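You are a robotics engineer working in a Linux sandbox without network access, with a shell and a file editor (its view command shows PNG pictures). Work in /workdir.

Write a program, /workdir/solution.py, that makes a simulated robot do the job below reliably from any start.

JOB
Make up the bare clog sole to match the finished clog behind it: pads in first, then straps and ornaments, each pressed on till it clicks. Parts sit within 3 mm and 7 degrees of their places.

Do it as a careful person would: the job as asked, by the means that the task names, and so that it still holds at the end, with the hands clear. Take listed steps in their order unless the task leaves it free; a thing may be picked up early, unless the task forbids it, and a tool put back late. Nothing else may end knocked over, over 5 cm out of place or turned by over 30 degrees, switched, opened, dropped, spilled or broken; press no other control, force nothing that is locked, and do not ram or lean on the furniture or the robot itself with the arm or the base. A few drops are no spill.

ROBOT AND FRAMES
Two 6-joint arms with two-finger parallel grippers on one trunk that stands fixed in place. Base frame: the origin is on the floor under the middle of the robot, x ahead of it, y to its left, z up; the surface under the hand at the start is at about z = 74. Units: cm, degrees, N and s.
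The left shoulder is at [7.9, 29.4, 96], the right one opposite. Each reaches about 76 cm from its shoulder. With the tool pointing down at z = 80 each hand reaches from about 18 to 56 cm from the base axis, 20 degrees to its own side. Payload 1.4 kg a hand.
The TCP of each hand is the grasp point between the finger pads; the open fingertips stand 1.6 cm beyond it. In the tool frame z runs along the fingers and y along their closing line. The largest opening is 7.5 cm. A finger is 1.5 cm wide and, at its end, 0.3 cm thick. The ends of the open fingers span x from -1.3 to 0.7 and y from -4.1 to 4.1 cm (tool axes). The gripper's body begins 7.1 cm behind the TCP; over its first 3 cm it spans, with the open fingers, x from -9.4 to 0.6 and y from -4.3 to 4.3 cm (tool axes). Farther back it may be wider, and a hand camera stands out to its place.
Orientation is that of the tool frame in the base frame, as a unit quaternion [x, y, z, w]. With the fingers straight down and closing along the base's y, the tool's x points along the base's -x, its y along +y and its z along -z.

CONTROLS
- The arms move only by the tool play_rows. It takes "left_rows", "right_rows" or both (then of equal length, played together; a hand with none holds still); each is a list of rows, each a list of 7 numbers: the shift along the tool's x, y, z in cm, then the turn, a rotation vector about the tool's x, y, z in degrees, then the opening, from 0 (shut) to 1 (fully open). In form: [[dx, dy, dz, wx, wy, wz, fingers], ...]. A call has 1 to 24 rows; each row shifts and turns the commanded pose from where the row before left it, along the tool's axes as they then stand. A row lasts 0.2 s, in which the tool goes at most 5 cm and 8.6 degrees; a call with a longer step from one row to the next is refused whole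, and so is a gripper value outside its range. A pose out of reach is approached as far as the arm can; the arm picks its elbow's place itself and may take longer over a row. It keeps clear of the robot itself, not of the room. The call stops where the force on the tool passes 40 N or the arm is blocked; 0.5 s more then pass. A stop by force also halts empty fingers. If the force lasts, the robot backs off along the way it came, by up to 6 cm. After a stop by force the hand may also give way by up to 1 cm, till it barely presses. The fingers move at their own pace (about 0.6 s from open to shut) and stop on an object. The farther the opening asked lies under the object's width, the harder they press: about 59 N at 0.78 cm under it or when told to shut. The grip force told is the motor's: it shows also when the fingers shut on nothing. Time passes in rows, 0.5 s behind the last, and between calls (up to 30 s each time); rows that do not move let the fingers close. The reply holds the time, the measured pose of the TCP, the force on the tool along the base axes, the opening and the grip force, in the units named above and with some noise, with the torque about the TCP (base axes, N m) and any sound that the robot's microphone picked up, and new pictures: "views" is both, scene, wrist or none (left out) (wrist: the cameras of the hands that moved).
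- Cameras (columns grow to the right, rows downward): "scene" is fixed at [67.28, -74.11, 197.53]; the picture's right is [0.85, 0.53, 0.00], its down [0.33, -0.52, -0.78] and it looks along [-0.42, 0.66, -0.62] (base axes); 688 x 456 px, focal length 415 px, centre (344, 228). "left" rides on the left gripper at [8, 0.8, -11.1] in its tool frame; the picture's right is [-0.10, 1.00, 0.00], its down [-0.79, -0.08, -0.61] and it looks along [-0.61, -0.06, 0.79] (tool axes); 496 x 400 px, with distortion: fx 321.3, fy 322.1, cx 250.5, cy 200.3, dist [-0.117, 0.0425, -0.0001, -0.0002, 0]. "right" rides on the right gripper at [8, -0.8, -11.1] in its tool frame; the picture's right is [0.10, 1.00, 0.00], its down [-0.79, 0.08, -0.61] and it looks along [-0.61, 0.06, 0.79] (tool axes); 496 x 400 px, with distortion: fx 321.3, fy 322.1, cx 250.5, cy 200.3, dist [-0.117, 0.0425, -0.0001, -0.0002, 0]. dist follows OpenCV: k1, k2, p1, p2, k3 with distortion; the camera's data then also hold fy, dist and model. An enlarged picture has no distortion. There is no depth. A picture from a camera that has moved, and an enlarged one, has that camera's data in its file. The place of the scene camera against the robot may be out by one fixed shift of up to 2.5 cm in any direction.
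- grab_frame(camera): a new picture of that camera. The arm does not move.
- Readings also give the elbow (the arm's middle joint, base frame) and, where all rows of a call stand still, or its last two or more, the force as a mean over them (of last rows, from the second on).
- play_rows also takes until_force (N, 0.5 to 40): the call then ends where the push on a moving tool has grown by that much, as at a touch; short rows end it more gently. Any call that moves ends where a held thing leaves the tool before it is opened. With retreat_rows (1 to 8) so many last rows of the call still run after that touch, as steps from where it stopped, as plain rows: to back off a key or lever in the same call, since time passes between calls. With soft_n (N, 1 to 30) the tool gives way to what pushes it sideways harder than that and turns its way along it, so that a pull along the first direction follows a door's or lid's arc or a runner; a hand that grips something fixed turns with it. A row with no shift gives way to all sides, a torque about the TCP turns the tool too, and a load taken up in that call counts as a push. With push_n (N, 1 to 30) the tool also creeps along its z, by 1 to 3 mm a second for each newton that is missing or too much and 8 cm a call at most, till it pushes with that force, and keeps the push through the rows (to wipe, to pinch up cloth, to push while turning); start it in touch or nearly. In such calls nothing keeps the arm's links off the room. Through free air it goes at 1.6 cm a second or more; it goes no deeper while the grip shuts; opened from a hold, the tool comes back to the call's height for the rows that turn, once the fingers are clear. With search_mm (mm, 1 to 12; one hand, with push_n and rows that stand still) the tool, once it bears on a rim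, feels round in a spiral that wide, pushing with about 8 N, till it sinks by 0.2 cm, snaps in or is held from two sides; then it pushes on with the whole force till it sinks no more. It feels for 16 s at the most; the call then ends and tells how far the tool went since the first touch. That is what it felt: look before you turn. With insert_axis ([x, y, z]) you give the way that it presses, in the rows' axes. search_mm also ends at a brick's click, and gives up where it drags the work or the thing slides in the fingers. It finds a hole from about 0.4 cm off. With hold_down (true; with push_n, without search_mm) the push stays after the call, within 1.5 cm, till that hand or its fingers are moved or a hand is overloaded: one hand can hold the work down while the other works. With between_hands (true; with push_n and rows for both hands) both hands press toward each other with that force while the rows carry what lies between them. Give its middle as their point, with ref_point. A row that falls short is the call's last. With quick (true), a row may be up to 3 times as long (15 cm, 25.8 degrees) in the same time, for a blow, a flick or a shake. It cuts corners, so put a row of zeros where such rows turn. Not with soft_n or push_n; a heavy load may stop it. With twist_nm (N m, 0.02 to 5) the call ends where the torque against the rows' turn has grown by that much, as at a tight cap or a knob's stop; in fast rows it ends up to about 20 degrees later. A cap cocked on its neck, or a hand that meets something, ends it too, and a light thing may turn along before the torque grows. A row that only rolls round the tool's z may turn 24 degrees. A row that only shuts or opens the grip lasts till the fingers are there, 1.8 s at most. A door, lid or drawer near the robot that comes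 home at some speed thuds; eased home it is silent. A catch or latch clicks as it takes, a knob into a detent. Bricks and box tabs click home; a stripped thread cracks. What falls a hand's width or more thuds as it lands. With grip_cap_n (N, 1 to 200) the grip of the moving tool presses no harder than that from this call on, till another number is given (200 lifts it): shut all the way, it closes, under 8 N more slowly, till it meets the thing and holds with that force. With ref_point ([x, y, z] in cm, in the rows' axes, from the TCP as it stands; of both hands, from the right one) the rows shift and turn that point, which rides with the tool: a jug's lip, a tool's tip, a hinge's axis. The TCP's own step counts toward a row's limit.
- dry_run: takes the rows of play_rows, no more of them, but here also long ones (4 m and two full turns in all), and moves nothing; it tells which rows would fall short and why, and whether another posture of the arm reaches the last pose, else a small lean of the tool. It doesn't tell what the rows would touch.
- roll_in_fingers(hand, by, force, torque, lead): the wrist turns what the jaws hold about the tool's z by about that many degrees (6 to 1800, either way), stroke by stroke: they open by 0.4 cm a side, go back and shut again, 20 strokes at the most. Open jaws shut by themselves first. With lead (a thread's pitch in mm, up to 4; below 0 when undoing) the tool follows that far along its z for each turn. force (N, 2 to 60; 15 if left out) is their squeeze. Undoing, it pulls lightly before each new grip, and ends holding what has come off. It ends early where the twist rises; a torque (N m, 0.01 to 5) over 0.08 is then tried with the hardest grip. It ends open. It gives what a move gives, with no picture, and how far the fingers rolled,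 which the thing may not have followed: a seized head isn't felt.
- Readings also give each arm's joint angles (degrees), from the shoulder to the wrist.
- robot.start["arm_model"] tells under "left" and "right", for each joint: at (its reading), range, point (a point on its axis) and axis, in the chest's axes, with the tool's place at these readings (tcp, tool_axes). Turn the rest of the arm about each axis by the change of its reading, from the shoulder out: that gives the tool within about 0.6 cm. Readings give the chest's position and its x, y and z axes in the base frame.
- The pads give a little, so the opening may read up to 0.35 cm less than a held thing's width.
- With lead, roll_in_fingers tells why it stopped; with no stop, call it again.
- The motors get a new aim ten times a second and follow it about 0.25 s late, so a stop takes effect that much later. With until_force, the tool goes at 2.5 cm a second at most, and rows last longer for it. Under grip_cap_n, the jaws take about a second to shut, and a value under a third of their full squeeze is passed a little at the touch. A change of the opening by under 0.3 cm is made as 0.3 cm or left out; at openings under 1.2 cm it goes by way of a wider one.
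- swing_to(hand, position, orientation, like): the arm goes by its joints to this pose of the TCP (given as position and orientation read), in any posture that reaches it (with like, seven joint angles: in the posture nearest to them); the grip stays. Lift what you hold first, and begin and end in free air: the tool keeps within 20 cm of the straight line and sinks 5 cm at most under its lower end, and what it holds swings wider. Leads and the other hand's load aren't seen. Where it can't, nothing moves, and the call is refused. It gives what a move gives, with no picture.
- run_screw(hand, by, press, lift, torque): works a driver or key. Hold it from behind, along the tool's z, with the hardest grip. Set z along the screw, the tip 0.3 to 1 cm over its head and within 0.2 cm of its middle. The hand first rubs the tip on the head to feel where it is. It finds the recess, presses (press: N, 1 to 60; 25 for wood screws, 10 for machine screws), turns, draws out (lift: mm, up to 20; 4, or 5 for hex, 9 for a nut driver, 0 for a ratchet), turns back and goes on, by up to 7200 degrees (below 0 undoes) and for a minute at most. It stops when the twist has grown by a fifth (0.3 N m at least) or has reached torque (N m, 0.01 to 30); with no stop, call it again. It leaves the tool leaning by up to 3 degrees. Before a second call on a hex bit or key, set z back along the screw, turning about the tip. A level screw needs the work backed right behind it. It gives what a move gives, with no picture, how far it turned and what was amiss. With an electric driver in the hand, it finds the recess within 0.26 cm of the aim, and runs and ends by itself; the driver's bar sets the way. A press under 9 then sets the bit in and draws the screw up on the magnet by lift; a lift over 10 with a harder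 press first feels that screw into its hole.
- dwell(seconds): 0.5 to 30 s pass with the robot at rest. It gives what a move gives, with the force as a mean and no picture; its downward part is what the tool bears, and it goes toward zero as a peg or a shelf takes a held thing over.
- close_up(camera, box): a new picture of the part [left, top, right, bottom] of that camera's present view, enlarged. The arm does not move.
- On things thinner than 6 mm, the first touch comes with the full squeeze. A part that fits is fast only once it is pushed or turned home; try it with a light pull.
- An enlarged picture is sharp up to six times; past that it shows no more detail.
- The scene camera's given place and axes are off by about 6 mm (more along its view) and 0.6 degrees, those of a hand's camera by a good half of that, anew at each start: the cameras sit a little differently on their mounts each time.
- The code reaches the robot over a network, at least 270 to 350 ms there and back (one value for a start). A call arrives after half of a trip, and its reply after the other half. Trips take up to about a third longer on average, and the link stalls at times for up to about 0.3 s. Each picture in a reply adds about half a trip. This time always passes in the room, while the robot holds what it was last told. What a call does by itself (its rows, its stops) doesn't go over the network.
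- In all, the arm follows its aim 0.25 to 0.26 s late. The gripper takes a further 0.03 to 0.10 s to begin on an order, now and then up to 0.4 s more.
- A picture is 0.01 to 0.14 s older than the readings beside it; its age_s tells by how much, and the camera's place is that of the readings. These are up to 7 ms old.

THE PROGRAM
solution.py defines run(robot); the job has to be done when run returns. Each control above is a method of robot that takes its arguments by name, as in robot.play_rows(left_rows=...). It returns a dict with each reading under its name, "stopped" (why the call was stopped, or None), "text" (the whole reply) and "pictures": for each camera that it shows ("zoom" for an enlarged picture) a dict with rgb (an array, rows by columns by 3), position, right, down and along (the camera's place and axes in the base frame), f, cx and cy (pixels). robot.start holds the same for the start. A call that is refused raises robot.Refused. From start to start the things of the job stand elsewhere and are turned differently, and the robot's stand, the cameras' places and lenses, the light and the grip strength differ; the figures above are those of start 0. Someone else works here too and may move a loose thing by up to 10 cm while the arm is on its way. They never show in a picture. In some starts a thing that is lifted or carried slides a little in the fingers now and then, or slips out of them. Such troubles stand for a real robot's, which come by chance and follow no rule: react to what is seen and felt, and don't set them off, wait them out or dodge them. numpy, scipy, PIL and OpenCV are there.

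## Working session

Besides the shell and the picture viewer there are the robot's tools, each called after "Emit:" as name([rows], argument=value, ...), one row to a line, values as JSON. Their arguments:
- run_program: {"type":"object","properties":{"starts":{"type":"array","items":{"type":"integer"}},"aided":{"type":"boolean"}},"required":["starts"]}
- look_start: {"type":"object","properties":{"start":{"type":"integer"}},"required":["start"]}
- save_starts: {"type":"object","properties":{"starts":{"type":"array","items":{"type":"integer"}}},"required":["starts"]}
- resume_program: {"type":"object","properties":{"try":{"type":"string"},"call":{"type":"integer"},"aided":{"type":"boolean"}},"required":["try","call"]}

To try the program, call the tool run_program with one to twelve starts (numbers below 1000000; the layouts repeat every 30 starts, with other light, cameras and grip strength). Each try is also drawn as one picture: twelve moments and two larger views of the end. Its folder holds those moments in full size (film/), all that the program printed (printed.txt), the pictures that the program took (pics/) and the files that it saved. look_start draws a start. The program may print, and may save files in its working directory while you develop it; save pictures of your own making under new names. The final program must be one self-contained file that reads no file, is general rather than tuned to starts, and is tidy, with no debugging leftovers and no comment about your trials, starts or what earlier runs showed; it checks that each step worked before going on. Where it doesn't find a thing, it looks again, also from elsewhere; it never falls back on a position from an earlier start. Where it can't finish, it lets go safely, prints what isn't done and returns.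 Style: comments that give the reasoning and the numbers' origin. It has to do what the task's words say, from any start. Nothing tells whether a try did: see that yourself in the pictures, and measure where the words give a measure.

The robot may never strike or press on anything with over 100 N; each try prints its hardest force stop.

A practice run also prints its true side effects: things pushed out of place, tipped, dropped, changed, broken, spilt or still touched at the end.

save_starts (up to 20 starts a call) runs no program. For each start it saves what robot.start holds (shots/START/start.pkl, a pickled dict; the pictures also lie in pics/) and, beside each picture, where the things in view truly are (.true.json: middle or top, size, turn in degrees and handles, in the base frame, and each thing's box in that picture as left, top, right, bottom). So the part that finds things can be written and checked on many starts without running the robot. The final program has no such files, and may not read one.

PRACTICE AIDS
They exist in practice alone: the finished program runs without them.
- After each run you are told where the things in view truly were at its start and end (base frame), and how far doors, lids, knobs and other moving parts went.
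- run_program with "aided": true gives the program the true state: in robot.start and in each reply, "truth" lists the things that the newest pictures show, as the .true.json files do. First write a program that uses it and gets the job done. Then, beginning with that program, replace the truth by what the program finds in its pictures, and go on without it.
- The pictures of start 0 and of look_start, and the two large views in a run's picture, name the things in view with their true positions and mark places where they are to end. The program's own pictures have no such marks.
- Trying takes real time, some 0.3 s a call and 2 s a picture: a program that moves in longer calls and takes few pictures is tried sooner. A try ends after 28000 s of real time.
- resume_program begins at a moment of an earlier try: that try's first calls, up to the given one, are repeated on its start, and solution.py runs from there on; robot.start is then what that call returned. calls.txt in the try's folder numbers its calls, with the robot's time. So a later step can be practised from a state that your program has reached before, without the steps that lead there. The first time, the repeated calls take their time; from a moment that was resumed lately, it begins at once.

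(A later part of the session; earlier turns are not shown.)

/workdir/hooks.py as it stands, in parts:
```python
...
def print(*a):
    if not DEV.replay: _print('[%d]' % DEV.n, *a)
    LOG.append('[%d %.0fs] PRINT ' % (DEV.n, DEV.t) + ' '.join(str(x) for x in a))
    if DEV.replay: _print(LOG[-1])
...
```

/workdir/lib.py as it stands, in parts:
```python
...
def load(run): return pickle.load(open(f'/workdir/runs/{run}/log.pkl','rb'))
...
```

```bash
cd /workdir && cat > t55.py <<'EOF'
"""true place of each pad in the sole's frame, whenever it changes, while in the recess"""
import pickle,sys,glob,numpy as np
for d in sorted(sum([glob.glob(f'runs/{r}*') for r in sys.argv[1:]],[])):
    try: R=pickle.load(open(d+'/replies.pkl','rb'))
    except Exception: continue
    for nm in('long clog pad','round clog pad'):
        out=[];last=None
        for i,(_,kw,r) in enumerate(R):
            T={t['name']:t for t in r.get('truth') or []}
            if nm in T and 'bare clog sole' in T:
                s,p=T['bare clog sole'],T[nm]; a=np.radians(s['yaw']); v=np.subtract(p['centre'],s['centre'])
                x,y=v[0]*np.cos(a)+v[1]*np.sin(a),-v[0]*np.sin(a)+v[1]*np.cos(a)
                if 1.2<v[2]<2.15 and abs(y)<1:
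                    k='%.2f,%.2f z%.1f t%d y%d'%(x,y,v[2]-1.5,p['tilt'],(p['yaw']-s['yaw']+90)%180-90)
                    if k!=last: out.append((i,k)); last=k
        if out: print(d[5:],nm[:5],' | '.join('%d: %s'%o for o in (out if len(out)<7 else out[:4]+out[-2:])))
EOF
python3 t55.py 018 020 021 024 026 | cut -c1-230; python3 - <<'EOF'
import json,glob
d=json.load(open(sorted(glob.glob('/workdir/shots/0/pics/*.true.json'))[0])); print(type(d), (d if isinstance(d,list) else d)[0] if isinstance(d,list) else list(d)); 
EOF
```

```text
018_start1 long  90: 5.11,0.14 z0.6 t1 y0 | 91: 5.10,0.23 z0.5 t1 y0 | 94: 5.10,0.23 z0.3 t1 y0 | 95: 5.10,0.23 z0.0 t0 y1 | 231: 5.11,0.15 z0.0 t0 y1 | 274: 5.00,0.24 z0.0 t0 y1
018_start1 round 152: -8.03,-0.14 z0.6 t1 y0 | 153: -8.04,-0.04 z0.4 t1 y0 | 154: -8.04,-0.04 z0.0 t0 y2 | 168: -7.94,-0.03 z0.0 t0 y2 | 231: -7.91,-0.19 z0.0 t0 y2 | 274: -8.02,-0.10 z0.0 t0 y2
020_start0 long  96: 4.93,0.26 z0.6 t0 y0 | 99: 5.36,0.13 z0.6 t0 y0 | 103: 5.34,0.23 z0.6 t0 y0 | 106: 5.24,0.21 z0.6 t0 y0 | 442: 5.26,0.02 z0.0 t0 y-1 | 494: 5.25,0.12 z0.0 t0 y-1
020_start0 round 179: -7.99,-0.19 z0.6 t0 y1 | 185: -7.99,-0.19 z0.6 t0 y2 | 197: -7.99,-0.19 z0.6 t0 y1 | 199: -7.89,-0.17 z0.6 t0 y1 | 651: -7.97,-0.15 z0.0 t0 y0 | 738: -7.97,-0.15 z0.0 t0 y-1
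020_start2 long  94: 5.22,0.05 z0.5 t0 y1 | 97: 5.31,0.16 z0.4 t0 y1 | 98: 5.31,0.16 z0.3 t0 y1 | 102: 5.30,0.26 z0.3 t0 y1 | 104: 5.31,0.16 z0.0 t0 y1 | 463: 5.31,0.16 z0.0 t0 y0
020_start2 round 168: -8.11,-0.21 z0.6 t0 y1 | 171: -8.00,-0.30 z0.4 t0 y1 | 173: -8.00,-0.30 z0.0 t0 y1 | 185: -8.01,-0.20 z0.0 t0 y1
020_start3 long  96: 5.04,-0.01 z0.6 t1 y0 | 97: 4.94,-0.00 z0.6 t1 y0 | 98: 5.18,0.37 z0.6 t0 y0 | 102: 5.07,0.28 z0.6 t0 y0 | 542: 5.07,0.28 z0.0 t0 y1 | 557: 5.17,0.27 z0.0 t0 y1
020_start3 round 206: -7.91,-0.44 z0.5 t1 y0 | 207: -7.90,-0.34 z0.5 t1 y0 | 210: -7.90,-0.34 z0.4 t1 y0 | 211: -7.89,-0.24 z0.4 t1 y0 | 534: -7.96,-0.03 z0.0 t0 y1 | 542: -7.98,-0.13 z0.0 t0 y1
021_start21 long  281: 5.15,-0.10 z0.6 t1 y0 | 282: 5.12,-0.00 z0.5 t1 y0 | 285: 5.16,0.22 z0.4 t1 y0 | 286: 5.12,-0.00 z0.2 t1 y0 | 708: 5.12,0.09 z0.0 t0 y0 | 714: 5.12,0.09 z0.0 t0 y-1
021_start21 round 435: -8.07,-0.27 z0.4 t1 y0 | 436: -7.95,-0.34 z0.3 t1 y0 | 440: -7.98,-0.24 z0.3 t1 y0 | 441: -7.95,-0.34 z0.2 t1 y0 | 714: -8.03,0.12 z0.0 t0 y0 | 830: -8.00,0.03 z0.0 t0 y0
021_start24 long  113: 5.33,-0.04 z0.6 t1 y-1 | 114: 5.43,-0.03 z0.6 t1 y-1 | 117: 5.10,0.23 z0.5 t2 y-1 | 119: 5.10,0.23 z0.5 t1 y-1 | 727: 5.01,0.12 z0.0 t0 y-1 | 843: 5.11,0.14 z0.0 t0 y-1
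021_start24 round 350: -8.21,-0.36 z0.6 t0 y0 | 352: -8.13,-0.15 z0.6 t0 y0 | 355: -7.95,0.07 z0.6 t1 y0 | 357: -8.02,-0.24 z0.5 t0 y0 | 660: -7.84,-0.02 z0.0 t0 y-1 | 727: -7.94,-0.03 z0.0 t0 y-1
021_start25 long  108: 5.02,-0.03 z0.6 t1 y0 | 111: 5.02,-0.03 z0.6 t0 y0 | 112: 5.15,0.16 z0.5 t0 y0 | 113: 5.15,0.16 z0.4 t0 y0 | 120: 5.24,0.15 z0.0 t0 y0 | 133: 5.26,0.25 z0.0 t0 y0
024_start13 long  101: 5.31,-0.03 z0.6 t1 y-3 | 102: 5.21,0.06 z0.6 t1 y-3 | 104: 5.11,0.06 z0.6 t1 y-3 | 110: 5.20,0.16 z0.5 t1 y-3 | 167: 5.20,0.16 z0.1 t2 y-3 | 168: 5.30,0.17 z0.1 t2 y-3
024_start21 long  180: 5.06,-0.13 z0.6 t0 y0 | 185: 5.12,-0.00 z0.6 t0 y0 | 186: 5.19,0.12 z0.5 t0 y0 | 187: 5.22,0.03 z0.5 t0 y0 | 199: 5.22,0.03 z0.5 t0 y0 | 205: 5.22,0.03 z0.0 t0 y0
024_start25 long  112: 5.13,0.06 z0.4 t0 y0 | 128: 5.13,0.06 z0.1 t2 y0 | 132: 5.13,0.06 z0.0 t1 y0 | 436: 5.13,0.06 z0.1 t1 y0 | 619: 5.13,0.06 z0.1 t1 y0 | 621: 5.13,0.06 z0.0 t1 y0
024_start25 round 220: -8.06,-0.16 z0.6 t1 y3 | 222: -7.97,-0.27 z0.5 t1 y3 | 223: -7.97,-0.27 z0.3 t0 y3 | 224: -7.87,-0.28 z0.3 t0 y3 | 437: -7.95,-0.07 z-0.1 t1 y2 | 438: -7.96,-0.17 z0.0 t0 y2
026_start13 long  266: 5.12,-0.04 z0.6 t1 y0 | 267: 5.21,0.06 z0.6 t1 y0 | 268: 5.21,0.06 z0.5 t1 y0 | 279: 5.21,0.06 z0.4 t1 y0 | 363: 5.15,0.98 z0.2 t29 y0 | 365: 5.16,0.77 z0.2 t24 y-1
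026_start21 long  162: 5.06,-0.13 z0.6 t0 y0 | 163: 5.00,0.06 z0.6 t0 y0 | 164: 5.22,0.03 z0.3 t0 y0 | 165: 5.12,-0.00 z0.3 t0 y0 | 995: 5.16,0.22 z0.0 t0 y0 | 1005: 5.13,0.31 z0.0 t0 y0
026_start21 round 445: -7.98,-0.24 z0.5 t1 y-1 | 448: -7.98,-0.24 z0.3 t1 y-1 | 449: -7.91,-0.12 z0.2 t1 y-1 | 450: -8.01,-0.15 z0.1 t1 y-1 | 692: -8.04,-0.05 z0.0 t0 y-1 | 695: -8.01,-0.15 z0.0 t0 y-1
026_start25 long  149: 5.23,0.05 z0.5 t1 y0 | 150: 5.24,0.15 z0.5 t0 y0 | 151: 5.05,0.17 z0.5 t1 y0 | 152: 5.16,0.26 z0.5 t0 y0 | 349: 5.15,0.16 z0.0 t0 y0 | 357: 5.16,0.26 z0.0 t0 y0
026_start25 round 278: -8.04,0.04 z0.6 t0 y0 | 281: -8.05,-0.06 z0.6 t0 y0 | 282: -7.96,-0.17 z0.5 t0 y0 | 283: -7.97,-0.27 z0.2 t1 y0 | 286: -7.97,-0.27 z0.1 t2 y0 | 305: -7.97,-0.27 z0.0 t0 y0
<class 'dict'> ['time_s', 'things']
```

```bash
cd /workdir && wc -l src/*.py && cat build.sh && cat sm.sh && ls runs | tail -20
```

```text
  118 src/a_base.py
  254 src/b_vision.py
  203 src/c_models.py
  361 src/d_arm.py
  117 src/e_find.py
  303 src/f_plan.py
  250 src/g_survey.py
  300 src/h_job.py
 1906 total
#!/bin/sh
# ./build.sh -> final program ; ./build.sh dev -> with logging harness
cd /workdir
if [ "$1" = dev ]; then cat src/*.py dev.py hooks.py > solution.py; else cat src/*.py > solution.py; fi
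python3 -m py_compile solution.py
#!/bin/sh
# short summary of runs
for r in "$@"; do echo "== $r"; grep -E "calib|PATTERN|MOVE|PRINT|IN |PRESS|MEASURE|GONE|EXC|missing|TEXT" runs/$r/log.txt | grep -v "heard: snap" | sed -E 's/ [0-9]+s\]/]/; s/scores.*vs/vs/; s/ornament//; s/ +/ /g' | cut -c1-150; done
020_start0
020_start2
020_start3
021_start19
021_start21
021_start24
021_start25
022_start1
022_start3
023_start1
023_start3
024_start13
024_start19
024_start21
024_start25
025_start19
026_start13
026_start19
026_start21
026_start25
```

```bash
cd /workdir && cat src/h_job.py
```

```text
# ----------------------------------------------------------------------------- the job


class Job(Survey):
    """Takes the parts one by one and presses them home."""

    def __init__(self, robot):
        super().__init__(robot)
        self.planner, self.refused = Planner(self.arms, self.bench), robot.Refused

    def way_down(self, arm, tool, opening=None):
        """Angles that lead from above the ceiling to HOVER above a pose of the tool."""
        q = arm.solve(shift(z=HOVER) @ tool, margin=1.0)
        if q is None:
            raise Setback("it is out of reach")
        return self.way_up(arm, q, opening)[::-1]

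    def approach(self, arm, tool, opening=None):
        """Go to where the way down to a pose begins, and check from there that all is as it was."""
        top = self.way_down(arm, tool, opening)[0]
        self.use(arm)
        self.travel(arm, top, opening)
        shot = arm.shoot()
        self.update(shot)
        return shot

    def descend(self, arm, part, place, grasp):
        if self.planner.cost(arm, part, place, grasp, slack=True) == np.inf:
            raise Setback("the way down is no longer free")
        way = self.way_down(arm, place @ grasp.tool)
        self.go(arm, way[1:] or way)
        return arm.shoot()

    def sight(self, part, shot, expected):
        """Refit a loose part. If it has been moved, the plan for it is void."""
        if part.pose is not None:
            others = self.bench.in_front(part, part.pose, shot)
            fit = fit_part(part, shot, part.pose, (0.7, 0.15, 0.5, 6), (14, 10, 6, 4, 3, 2), others)
            part.pose = self.confirm(part, shot, fit.place) if fit.merit > 0.2 else None
        if part.pose is None:
            part.lose(expected[:3, 3])
            self.scan(shot)
        if part.pose is None or np.linalg.norm((part.pose - expected)[:3, 3]) > 2:
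            raise Setback("it was not where it had been seen")
        # Found afresh, it may have come out turned by a like-looking angle.
        spin = heading(inv(part.pose) @ expected)
        part.pose = level(part.pose) @ turn(z=spin - (0 if part.symmetry == 30 else wrap(spin, part.symmetry)))

    def see_sole(self, shot, spread, reaches):
        sole = self.bench.sole
        fit = fit_near(sole, shot, sole.pose, spread, reaches)
        if fit.score < 0.6:
            raise Setback("the sole was not where it had been seen")
        sole.put(fit.place)

    def see_held(self, arm, shot, slide, pivot):
        """Refit the part in the fingers. They fix it across their faces; along those it may slide and turn.

        An ornament is too small to show its distance, so its height stays as it was felt while that fits.
        """
        part, tool = arm.part, inv(arm.mount)
        zoom = self.close_up(shot, part, arm.tool() @ arm.held)
        zoom.part = shot.part = None
        guess, axes = tool @ arm.held, tool @ turn(y=np.degrees(np.arctan2(arm.held[0, 2], arm.held[2, 2])))
        spread = (slide, 0.05, 0.005 if isinstance(part, Ornament) else slide, 0.5, pivot, 0.7)
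        fit = Fit(part, zoom.view, guess, axes, spread, (12, 8, 5, 3, 2), zoom.hidden())
        if fit.score < 0.75:
            slid = (0.6, 0.1, 0.6, 1, 10, 2)
            starts = [Fit(part, shot.view, guess, axes, slid, (10, 6, 4, 3), shot.hidden(),
                          tool @ shift(z=1) @ turn(y=angle) @ shift(z=-1) @ arm.held).pose for angle in (0, -7, 7, -16, 16)]
            other = max((Fit(part, zoom.view, guess, axes, slid, (8, 5, 3, 2), zoom.hidden(), start) for start in starts),
                        key=lambda fit: fit.count)
            fit = other if other.count > 1.3 * fit.count else fit
        if fit.score < 0.3:
            raise Setback("it can't be made out in the fingers")
        shot.part = part
        shot.held = arm.held = arm.mount @ fit.pose
        return fit

    def feel_height(self, arm, part, grasp):
        """A flat part is held by its top 4 to 6 mm. To get that right, the fingertips touch what it lies on."""
        arm.glide(shift(z=0.2) @ part.pose @ grasp.tool)
        touched, felt = arm.touch_down(2), arm.tips()[:, 2].min() - self.bench.in_recess(part) * part.depth / 2
        if not touched or abs(felt - part.pose[2, 3]) > 0.65:
            self.give_up(arm, part, grasp, "the fingers didn't come down beside it")
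        part.pose[2, 3] = felt

    def give_up(self, arm, part, grasp, trouble):
        part.lose(part.pose[:3, 3])
        self.let_go(arm, grasp.opening)
        raise Setback(trouble)

    def grip(self, part, move, squeeze):
        """Come down on a loose part, looking at it twice on the way, and shut the fingers."""
        arm, grasp, planned = move.arm, move.grasp, part.pose
        arm.clicked = False
        self.sight(part, self.approach(arm, planned @ grasp.tool, grasp.opening), planned)
        self.sight(part, self.descend(arm, part, part.pose, grasp), part.pose)
        if isinstance(part, Strap):
            arm.glide(part.pose @ grasp.tool)
        else:
            self.feel_height(arm, part, grasp)
        if not arm.settle_at(part.pose @ grasp.tool):
            self.give_up(arm, part, grasp, "the fingers didn't come to rest beside it")
        arm.set_fingers(0, squeeze)
        part.handled = True

    def pull(self, part, move):
        """Draw a far part nearer, just clear of the mat. The grip is light, so that it isn't squeezed out."""
        arm = move.arm
        self.grip(part, move, 12)
        way = shift(*(move.to - part.pose)[:2, 3], 0.3)
        part.lose(move.to[:3, 3])
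        arm.glide(way @ arm.tool(), 0.5)
        self.let_go(arm, move.grasp.opening)

    def pick(self, part, move):
        arm, grasp = move.arm, move.grasp
        self.grip(part, move, FULL_SQUEEZE)
        # The pads give, so the gap reads up to 0.35 less than the width held.
        if not max(grasp.width - 0.45, 0.15) < arm.gap < grasp.width + 0.25:
            self.give_up(arm, part, grasp, "the fingers didn't shut on it as they should")
        arm.part, arm.held, arm.grip_gap = part, grasp.centred(inv(arm.tool()) @ part.pose), arm.gap
        goal, part.pose = shift(z=HOVER) @ part.pose @ grasp.tool, None
        arm.glide(goal)
        self.see_held(arm, arm.shoot(), 0.15, 2)

    def let_go(self, arm, opening):
        arm.relax()
        arm.part = None
        arm.set_fingers(opening)
        arm.glide(arm.tool() @ shift(z=-BACK_OUT))

    def put_down(self, move):
        arm, part = move.arm, move.arm.part
        grasp = Grasp(inv(arm.held), arm.gap)
        self.approach(arm, move.to @ grasp.tool)
        if self.bench.clearance(moved_balls(move.to, part_balls(part))) < 1:
            raise Setback("the spot for it is no longer free")
        self.descend(arm, part, move.to, grasp)
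        arm.glide(shift(z=0.8) @ move.to @ grasp.tool)
        arm.clicked = False
        arm.touch_down(2)
        part.pose = level(arm.tool() @ arm.held)
        part.pose[2, 3] = level(move.to)[2, 3] if lean(move.to) > 45 else BENCH_Z
        self.let_go(arm, grasp.opening)

    def offset(self, arm, seat):
        """The held part's pose from its seat, as a step."""
        return unstep(inv(self.bench.sole.pose @ seat) @ arm.tool() @ arm.held)

    def feel_in(self, arm, seat):
        """Steer the part over its hole, bearing on the rim with about 3 N, till it sinks in."""
        part, sole, touches, resting = arm.part, self.bench.sole, 0, 0
        for i in range(60):
            if i % 5 == 0:
                shot = arm.shoot()
                self.see_held(arm, shot, 0.05, 0.7)
                self.see_sole(shot, (0.15, 0.1, 0.3, 0.5), (6, 4, 3, 2))
            off = self.offset(arm, seat)
            sunk = part.depth - off[2]
            # Heights are known to 0.15 cm only, so half the depth will do if it stays there. A pad can
            # jam aslant at that depth, so it is worked for longer.
            resting = resting + 1 if sunk > part.caught / 2 else 0
            if sunk > part.caught or resting > (18 if isinstance(part, Pad) else 6) or arm.clicked:
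                return
            touching = arm.load > (0.6 if sunk > -0.2 else 1.2) * TOUCH
            touches += touching
            if touching and touches > 2 and sunk < -0.08 and isinstance(part, Ornament):
                # It bears on the stud, so it hangs lower in the fingers than it seemed to.
                tool, held = arm.tool(), arm.tool() @ arm.held
                arm.held = inv(tool) @ slid_to_height(held, apply(tool, arm.mount[:3, 3]), held[2, 3] + 0.5 * sunk)
            if touching and touches % 10 == 0:      # it may already hang in the chamfer, held by friction
                arm.press(apply(arm.tool(), arm.held[:3, 3]), 6)
                continue
            # If it doesn't find the hole where the pictures put it, it tries in a widening spiral.
            aside = turn(z=35 * touches)[:2, 0] * np.clip(0.012 * (touches - 4), 0, 0.25)
            if not touching:
                off[2] = off[2] - 0.3 if np.linalg.norm(off[:2] - aside) < 0.2 else part.depth + 0.1
            arm.nudge(sole.pose @ seat @ shift(*aside, off[2]) @ inv(arm.held), 0.6 * (TOUCH - arm.load) * touching)
        raise Setback("it didn't go into its hole")

    def seat(self, move):
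        arm, part, sole = move.arm, move.arm.part, self.bench.sole

        def above(height):
            return sole.pose @ move.to @ shift(z=part.depth + height)

        shot = self.approach(arm, above(0) @ inv(arm.held))
        self.see_held(arm, shot, 0.1, 1.5)
        self.see_sole(shot, (0.7, 0.3, 0.7, 2), (14, 10, 6, 4, 3, 2))
        self.see_sole(self.descend(arm, part, above(0), Grasp(inv(arm.held), arm.gap)), (0.3, 0.15, 0.4, 1), (10, 6, 4, 3, 2))
        arm.glide(above(0.4) @ inv(arm.held))
        arm.clicked = False
        self.feel_in(arm, move.to)
        arm.touch_down(part.depth)
        if not isinstance(part, Pad):
            arm.press(apply(arm.tool(), arm.held[:3, 3]), 30)
            if not arm.clicked:
                arm.glide(above(HOVER) @ inv(arm.held), 0.4)
                raise Setback("it didn't click")
        part.seated = True
        sole.put(sole.pose)
        self.let_go(arm, move.grasp.opening)
        part.done = arm.clicked

    def lies_flat(self, pad):
        """Look whether a pad is in its recess. On the rim it is 0.6 too high, or leans by 6 degrees or more."""
        for shot in self.shots([pad.pose[:2, 3]], pad.pose[2, 3], 23):
            pad.seated = True
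            self.see_sole(shot, (1, 0.3, 0.7, 3), (20, 14, 10, 6, 4, 3, 2))
            # Its outline can't tell a lean from a turn, so it is fitted level; if it leans, the fit is poor.
            zoom = self.close_up(shot, pad, pad.pose)
            fit = fit_near(pad, zoom, pad.pose, (0.3, 0.02, 0.1, 4), (24, 16, 10, 6, 4, 3, 2))
            off = unstep(inv(pad.pose) @ fit.place)
            if fit.score > 0.7 and np.linalg.norm(off[:3]) < 0.22 and abs(off[5]) < 4:
                return True
            pad.lose(pad.pose[:3, 3])
            self.scan(shot)
        return False

    def press_pad(self, pad):
        """The fingers that hold a pad come to rest on the sole, so it is pressed afterwards, with their shut tips."""
        _, arm, grasp = self.planner.ways_to_seat(pad)[0]
        self.see_sole(self.approach(arm, pad.pose @ grasp.tool, 0), (0.7, 0.3, 0.7, 2), (14, 10, 6, 4, 3, 2))
        self.descend(arm, pad, pad.pose, grasp)
        middle, tips = apply(pad.pose, (0, 0, pad.height)), arm.tips()
        goal = shift(*(middle - (*tips.mean(0)[:2], tips[:, 2].min()))) @ arm.tool()
        arm.glide(shift(z=0.6) @ goal)
        arm.clicked = False
        if not arm.touch_down(1.5):
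            raise Setback("the fingertips didn't meet it")
        arm.press(middle, 18)
        arm.glide(goal @ shift(z=-BACK_OUT))

    def free_hands(self):
        for arm in self.arms:
            if arm.part:
                self.put_down(self.planner.way_out(arm))
        return True

    def advance(self, part):
        """Make the next move with a part, from how things now are; tells whether it is then home."""
        self.free_hands()
        self.find_parts(part)
        if self.bench.in_recess(part) and self.lies_flat(part):
            self.press_pad(part)
            part.done = self.lies_flat(part)
            return part.done
        self.find_parts(part)
        move = self.planner.next_move(part)
        try:
            if move.kind == "pull":
                self.pull(part, move)
            else:
                self.pick(part, move)
                (self.seat if move.kind == "seat" else self.put_down)(move)
        except Setback:
            self.planner.failed.append((part, move.arm, lean(move.grasp.tool)))
            raise
        return part.done

    def persist(self, name, attempt, times):
        """Repeat an attempt till it tells that it is done. A setback may have shifted the sole, so that is found afresh."""
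        for _ in range(times):
            try:
                if self.sole_in_doubt:
                    self.find_sole()
                if attempt():
                    return
            except (Setback, self.refused) as trouble:
                print(f"{name}: {trouble}.")
                self.sole_in_doubt = True
        raise Setback(f"{name} is given up")

    def make_up_clog(self):
        bench = self.bench
        self.persist("The calibration", self.calibrate, 4)
        self.persist("The pattern", self.read_pattern, 3)
        # Low straps go before high ones, and so do their ornaments: then the fingers have most room.
        for part in bench.pads + bench.straps + sorted(bench.ornaments, key=lambda ornament: ornament.strap.height):
            self.persist("The " + part.name, lambda: self.advance(part), 16)

    def put_down_all(self):
        self.sole_in_doubt = False
        self.persist("Putting down", self.free_hands, 3)

    def park(self):
        self.use(None)


def run(robot):
    job = Job(robot)
    for stage in (job.make_up_clog, job.put_down_all, job.park):
        try:
            stage()
        except (Setback, robot.Refused) as trouble:
            print(f"{trouble}.")
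    left = [part.name for part in job.bench.parts if not part.done]
    print("Not done: " + ", ".join(left) + "." if left else "The clog is made up.")
```

```bash
cd /workdir && cat src/a_base.py src/b_vision.py
```

```text
"""Make up a clog: two pads, three straps, three ornaments, each pressed home on the bare sole.

The fits have 0.5 mm of play while the arms are off by a centimetre, so nothing is placed by
dead reckoning. Every part and the sole have a small 3-D model that is fitted to the hand camera's
pictures; part and seat are measured in the same picture and the difference is steered to zero.
Units are cm, degrees and newtons. A pose is a 4 x 4 matrix.
"""
import cv2
import numpy as np
from scipy.optimize import least_squares
from scipy.spatial.transform import Rotation


class Setback(Exception):
    """A step didn't work out; the part is looked for afresh and tried again."""


# ----------------------------------------------------------------------------- geometry


def rot(vector):
    """Rotation matrix of a rotation vector in degrees."""
    return cv2.Rodrigues(np.radians(np.asarray(vector, float)))[0]


def rotvec(matrix):
    return Rotation.from_matrix(matrix[:3, :3]).as_rotvec(degrees=True)


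def pose(matrix=None, place=(0, 0, 0)):
    out = np.eye(4)
    if matrix is not None:
        out[:3, :3] = matrix[:3, :3]
    out[:3, 3] = place
    return out


def shift(x=0.0, y=0.0, z=0.0):
    return pose(None, (x, y, z))


def turn(x=0.0, y=0.0, z=0.0):
    return pose(rot((x, y, z)))


def step(six):
    """Pose from a shift and a rotation vector, the order of a row of play_rows."""
    return pose(rot(six[3:]), six[:3])


def unstep(matrix):
    return np.r_[matrix[:3, 3], rotvec(matrix)]


def inv(matrix):
    return pose(matrix[:3, :3].T, -matrix[:3, :3].T @ matrix[:3, 3])


def difference(goal, now):
    """Shift and turn, in the base axes, that take one pose to another."""
    return np.r_[goal[:3, 3] - now[:3, 3], rotvec(goal[:3, :3] @ now[:3, :3].T)]


def apply(matrix, points):
    return np.asarray(points, float) @ matrix[:3, :3].T + matrix[:3, 3]


def unit(vectors):
    return vectors / (np.linalg.norm(vectors, axis=-1, keepdims=True) + 1e-12)


def heading(matrix, axis=0):
    """Direction of one of a pose's axes, seen from above."""
    return np.degrees(np.arctan2(matrix[1, axis], matrix[0, axis]))


def lean(matrix):
    """Angle between a pose's z and the vertical."""
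    return np.degrees(np.arccos(np.clip(matrix[2, 2], -1, 1)))


def level(matrix):
    """The pose with the axis that is nearest to the vertical made vertical."""
    up = matrix[:3, np.abs(matrix[2, :3]).argmax()]
    return pose(rot(np.degrees(np.cross(up, (0, 0, np.sign(up[2]))))) @ matrix[:3, :3], matrix[:3, 3])


def slid_to_height(place, eye, z):
    """A thing seen from `eye`, moved along the line of sight to a height: the picture can hardly tell the two apart."""
    ray = place[:3, 3] - eye
    return shift(*ray * (z - place[2, 3]) / ray[2]) @ place


def wrap(angle, period=360.0):
    return (angle + period / 2) % period - period / 2


def nearest_rotation(matrix):
    u, _, v = np.linalg.svd(matrix)
    return u @ v


def along_line(points, gap):
    """Points about `gap` apart on a polyline, with its direction at each."""
    points = np.asarray(points, float)
    pieces = np.diff(points, axis=0)
    ends = np.r_[0, np.cumsum(np.linalg.norm(pieces, axis=1))]
    count = max(1, round(ends[-1] / gap))
    at = (np.arange(count) + 0.5) * ends[-1] / count
    i = np.searchsorted(ends, at) - 1
    return points[i] + pieces[i] * ((at - ends[i]) / np.diff(ends)[i])[:, None], unit(pieces[i])


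def ellipse(a, b, count=48):
    angle = np.linspace(0, 2 * np.pi, count, endpoint=False)
    return np.c_[a * np.cos(angle), b * np.sin(angle)]


# ----------------------------------------------------------------------------- pictures


class View:
    """One picture with its lens. Points are given in the camera's frame (right, down, along)."""

    def __init__(self, picture):
        self.rgb = cv2.GaussianBlur(picture["rgb"].astype(np.float32), (0, 0), 0.6)
        self.focal = np.array([picture["f"], picture.get("fy", picture["f"])])
        self.centre = np.array([picture["cx"], picture["cy"]])
        self.k1, self.k2 = picture["dist"][:2] if "dist" in picture else (0.0, 0.0)
        self.size = np.array(self.rgb.shape[1::-1])
        self.dots = None

    def project(self, points):
        flat = points[..., :2] / np.maximum(points[..., 2:], 1.0)
        r2 = np.minimum((flat ** 2).sum(-1, keepdims=True), 1.5)   # the lens model ends at the corners
        return self.centre + self.focal * flat * (1 + self.k1 * r2 + self.k2 * r2 ** 2)

    def rays(self, pixels):
        seen = flat = (np.asarray(pixels, float) - self.centre) / self.focal
        for _ in range(6):
            r2 = (flat ** 2).sum(-1, keepdims=True)
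            flat = seen / (1 + self.k1 * r2 + self.k2 * r2 ** 2)
        return np.concatenate([flat, np.ones_like(flat[..., :1])], -1)

    def holds(self, pixels, margin=4):
        return ((pixels > margin) & (pixels < self.size - 1 - margin)).all(-1)

    def blank(self):
        return np.zeros(self.rgb.shape[:2], np.uint8)

    def bright_dots(self):
        """Centres of the small pale specks in the picture: the straps' stitches."""
        if self.dots is None:
            pale = self.rgb.min(2)
            speck = cv2.morphologyEx(pale, cv2.MORPH_TOPHAT, np.ones((13, 13)))
            half = cv2.dilate(speck, np.ones((7, 7))) / 2
            _, labels, stats, _ = cv2.connectedComponentsWithStats(((speck > half) & (half > 8)).astype(np.uint8))
            weight = (speck - half + 1).ravel()
            sums = [np.bincount(labels.ravel(), weight * k)[1:]
                    for k in (*np.indices(pale.shape).reshape(2, -1)[::-1], 1)]
            sized = (stats[1:, 4] >= 3) & (stats[1:, 4] < 300)
            self.dots = (np.c_[sums[0], sums[1]] / sums[2][:, None])[sized]
        return self.dots


def sample(image, pixels):
    """Bilinear samples of an image at an array of pixels of any shape."""
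    if pixels.size == 0:
        return np.zeros(pixels.shape[:-1] + image.shape[2:], image.dtype)
    grid = pixels.astype(np.float32).reshape(-1, pixels.shape[-2], 2)
    out = cv2.remap(image, grid, None, cv2.INTER_LINEAR, borderMode=cv2.BORDER_REPLICATE)
    return out.reshape(pixels.shape[:-1] + image.shape[2:])


def likeness(colour, rgb):
    """How much pixels look like a material, 0 to 1.

    The tests use differences over the sum of the channels, which shade and exposure leave alone;
    each limit lies about midway between the material and the mat or wood that it is seen against.
    """
    r, g, b = np.moveaxis(rgb, -1, 0)
    total = r + g + b + 30
    warm, sunny = (r - g) / total, (g - b) / total
    if colour == "mat":
        margin = np.minimum(-warm - 0.035, sunny + 0.035)
    elif colour == "wood":
        margin = np.minimum(np.minimum(warm - 0.015, sunny - 0.02), (total - 230) / 1500)
    elif colour == "pad":
        margin = np.minimum(np.minimum(warm - sunny - 0.05, 0.16 + 2 * sunny - warm), (520 - total) / 1500)
    elif colour == "red":
        margin = warm - 2 * np.abs(sunny) - 0.12
    elif colour == "blue":
        margin = np.minimum(-sunny - 0.07, -warm - sunny - 0.13)
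    elif colour == "yellow":
        margin = np.minimum(np.minimum(sunny - warm - 0.01, warm + 0.025), sunny - 0.035)
    elif colour == "white":
        margin = np.minimum((np.minimum(r, b) - 105) / 900, 0.075 - np.abs(warm) - np.abs(sunny))
    elif colour == "bright":
        margin = np.minimum(warm + 0.04, (r - 60) / 900)
    else:       # the dark grey fingers
        margin = np.minimum(warm + 0.05, (330 - total) / 1500)
    return 1 / (1 + np.exp(np.clip(-50 * margin, -30, 30)))


def find_edges(view, pixels, normals, reach, colour, plain=False):
    """Where, along each outward normal, the material ends: offsets in pixels, and which were found.

    A plain edge is one where the material only has to get darker (a rim of the wooden sole).
    Colour picks the edge; its place is the peak of the plain gradient, which has no bias.
    """
    offsets = np.arange(-reach - 3, reach + 3.01, 0.5)
    line = pixels[:, None] + normals[:, None] * offsets[None, :, None]
    sideways = normals[:, None, ::-1] * (1, -1)
    strip = sum(sample(view.rgb, line + k * sideways) for k in (-1, 0, 1)) / 3
    alike, fall = likeness(colour, strip), strip[:, 4:-8] - strip[:, 8:-4]
    if plain:
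        slope, trust = fall.sum(2) / 1.7, alike[:, :-12]
    else:
        slope, trust = np.linalg.norm(fall, axis=2), alike[:, :-12] * (1 - 0.6 * alike[:, 12:])
    offsets, i = offsets[6:-6], np.arange(len(pixels))
    best = np.sqrt(np.maximum(slope, 0)) * trust * np.exp(-0.5 * (offsets / reach) ** 2)
    k = np.clip(best.argmax(1), 1, len(offsets) - 2)
    trusted = trust[i, k] > 0.25
    for _ in range(3):
        k = np.clip(k + np.sign(slope[i, k + 1] - slope[i, k - 1]).astype(int)
                    * (np.maximum(slope[i, k + 1], slope[i, k - 1]) > slope[i, k]), 1, len(offsets) - 2)
    before, peak, after = slope[i, k - 1], slope[i, k], slope[i, k + 1]
    fraction = np.clip(0.5 * (before - after) / np.minimum(before - 2 * peak + after, -1e-6), -1, 1)
    return offsets[k] + 0.5 * fraction, trusted & (peak > 6) & (peak >= before) & (peak >= after)


class Solid:
    """A closed surface through a stack of rings, for outlines and for what it hides."""

    def __init__(self, rings):
        rings = np.asarray(rings, float)
        caps = np.repeat(rings.mean(1, keepdims=True), rings.shape[1], 1)
        rings = np.concatenate([caps[:1], rings, caps[-1:]])
        self.points = rings.reshape(-1, 3)
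        here = np.arange(len(self.points)).reshape(rings.shape[:2])
        beside = np.roll(here, -1, 1)
        self.faces = np.stack([here[:-1], beside[:-1], beside[1:], here[1:]], -1).reshape(-1, 4)
        corners = self.points[self.faces]
        self.middles = corners.mean(1)
        normals = np.cross(corners[:, 2] - corners[:, 0], corners[:, 3] - corners[:, 1])
        self.normals = unit(normals) * np.sign((normals * self.middles).sum())
        face = here[:-1]
        # Each edge: its two points, then the two faces that meet in it.
        self.edges = np.concatenate([
            np.stack([here[1:-1], beside[1:-1], face[:-1], face[1:]], -1).reshape(-1, 4),
            np.stack([here[1:-2], here[2:-1], face[1:-1], np.roll(face, 1, 1)[1:-1]], -1).reshape(-1, 4)])

    @classmethod
    def prism(cls, outline, levels):
        """An outline drawn up through (height, scale) levels."""
        return cls([np.c_[outline * scale, np.full(len(outline), z)] for z, scale in levels])

    def facing(self, seen_at):
        return ((self.middles - inv(seen_at)[:3, 3]) * self.normals).sum(1) < 0

    def paint(self, view, seen_at, mask):
        pixels = np.round(view.project(apply(seen_at, self.points)) * 16).astype(np.int32)
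        for corners in pixels[self.faces[self.facing(seen_at)]]:
            cv2.fillConvexPoly(mask, corners, 1, cv2.LINE_8, 4)
        return mask

    def outline(self, view, seen_at):
        """Points on the outline every 5 pixels: on the solid, in the picture, and their outward normals."""
        facing = self.facing(seen_at)
        edges = self.edges[facing[self.edges[:, 2]] != facing[self.edges[:, 3]]]
        pixels = view.project(apply(seen_at, self.points))
        pieces = pixels[edges[:, 1]] - pixels[edges[:, 0]]
        ends = np.r_[0, np.cumsum(np.linalg.norm(pieces, axis=1))]
        at = np.arange(1, ends[-1], np.clip(ends[-1] / 60, 1, 5))
        i = np.searchsorted(ends, at) - 1
        share = ((at - ends[i]) / np.diff(ends)[i])[:, None]
        edges = edges[i]
        points = self.points[edges[:, 0]] * (1 - share) + self.points[edges[:, 1]] * share
        pixels = view.project(apply(seen_at, points))
        bulge = points + 0.01 * (self.normals[edges[:, 2]] + self.normals[edges[:, 3]])
        normals = unit(pieces[i])[:, ::-1] * (1, -1)
        normals *= np.sign(((view.project(apply(seen_at, bulge)) - pixels) * normals).sum(1))[:, None]
        return points, pixels, normals


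class Cues:
    """What a picture says about a model: points on it, each seen so far off along a direction."""

    def __init__(self, view, hidden, reach):
        self.view, self.hidden, self.reach = view, hidden, reach
        self.rows, self.wanted = [], 0
        self.seat = np.eye(4)    # while a seated part adds its cues to the sole's: its place there
        self.floor = -np.inf     # below this height a seated part is inside the sole

    def in_sight(self, points, pixels):
        return self.view.holds(pixels) & (sample(self.hidden, pixels) == 0) & (points[:, 2] > self.floor)

    def edges(self, points, pixels, normals, colour, plain=False, noise=1.0):
        keep = self.in_sight(points, pixels)
        if keep.any():
            points, pixels, normals = points[keep], pixels[keep], normals[keep]
            offsets, found = find_edges(self.view, pixels, normals, self.reach, colour, plain)
            self.add(points[found], (pixels + normals * offsets[:, None])[found], normals[found], noise)
            self.wanted += len(points)

    def outline(self, solid, seen_at, colour, noise=1.0):
        points, pixels, normals = solid.outline(self.view, seen_at)
        outer = sample(solid.paint(self.view, seen_at, self.view.blank()), pixels + 2.5 * normals) == 0
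        self.edges(points[outer], pixels[outer], normals[outer], colour, noise=noise)

    def rim(self, points, outward, seen_at, colour, plain=True, noise=1.0):
        """An edge of a level face; `outward` lies in the face and points away from its material."""
        pixels = self.view.project(apply(seen_at, points))
        ahead = self.view.project(apply(seen_at, points + 0.01 * np.cross(outward, (0, 0, 1)))) - pixels
        normals = unit(ahead)[:, ::-1] * (1, -1)
        beyond = self.view.project(apply(seen_at, points + 0.01 * outward)) - pixels
        self.edges(points, pixels, normals * np.sign((normals * beyond).sum(1))[:, None], colour, plain, noise)

    def dots(self, points, pixels):
        """Stitches: each takes the nearest speck, and fixes both image axes."""
        specks = self.view.bright_dots()
        keep = self.in_sight(points, pixels)
        if len(specks) and keep.any():
            gaps = np.linalg.norm(pixels[keep, None] - specks, axis=2)
            near = gaps.min(1) < self.reach
            for axis in np.eye(2):
                self.add(points[keep][near], specks[gaps.argmin(1)[near]], np.tile(axis, (near.sum(), 1)), 0.35)
            self.wanted += 2 * keep.sum()

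    def add(self, points, pixels, normals, noise):
        self.rows.append(np.c_[apply(self.seat, points), pixels, normals, np.full(len(points), noise)])


class Fit:
    """A model's pose in the camera's frame, refined on a picture from a guess.

    `spread` says how far the guess may be off, along and about `axes` (given in the camera's frame); it
    keeps whatever the picture can't tell near the guess. `score` is the share of the visible features
    that were found where the result puts them, and `count` their number.
    """

    def __init__(self, model, view, guess, axes, spread, reaches, hidden=None, start=None):
        self.pose = guess if start is None else start
        self.score, self.count = 0.0, 0
        hidden = view.blank() if hidden is None else hidden
        turned = np.kron(np.eye(2), guess[:3, :3].T @ axes[:3, :3]) / spread
        stiffness = turned @ turned.T
        for reach in reaches:
            cues = Cues(view, hidden, reach)
            model.look_for(cues, self.pose)
            rows = np.concatenate(cues.rows + [np.zeros((0, 8))])
            if len(rows) < 10:
                self.score, self.count = 0.0, 0
                return
            points, pixels, normals, noise = rows[:, :3], rows[:, 3:5], rows[:, 5:7], rows[:, 7]
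            for _ in range(4):
                seen = apply(self.pose, points)
                miss = ((view.project(seen) - pixels) * normals).sum(1)
                pull = normals * view.focal / seen[:, 2:]
                pull = np.c_[pull, -(pull * seen[:, :2]).sum(1) / seen[:, 2]] @ self.pose[:3, :3]
                slopes = np.c_[pull, np.radians(np.cross(points, pull))]
                # Cauchy weights drop false edges; a wide search makes all of them less certain.
                scale = max(0.6, reach / 4)
                weight = 1 / (1 + (miss / scale) ** 2) / (noise * scale * 2) ** 2
                drift = unstep(inv(guess) @ self.pose)
                change = np.linalg.solve(slopes.T * weight @ slopes + stiffness,
                                         slopes.T @ (weight * miss) + stiffness @ drift)
                self.pose = self.pose @ step(-change)
            self.count = int((np.abs(miss) < 1.3).sum())
            self.score = self.count / cues.wanted
```

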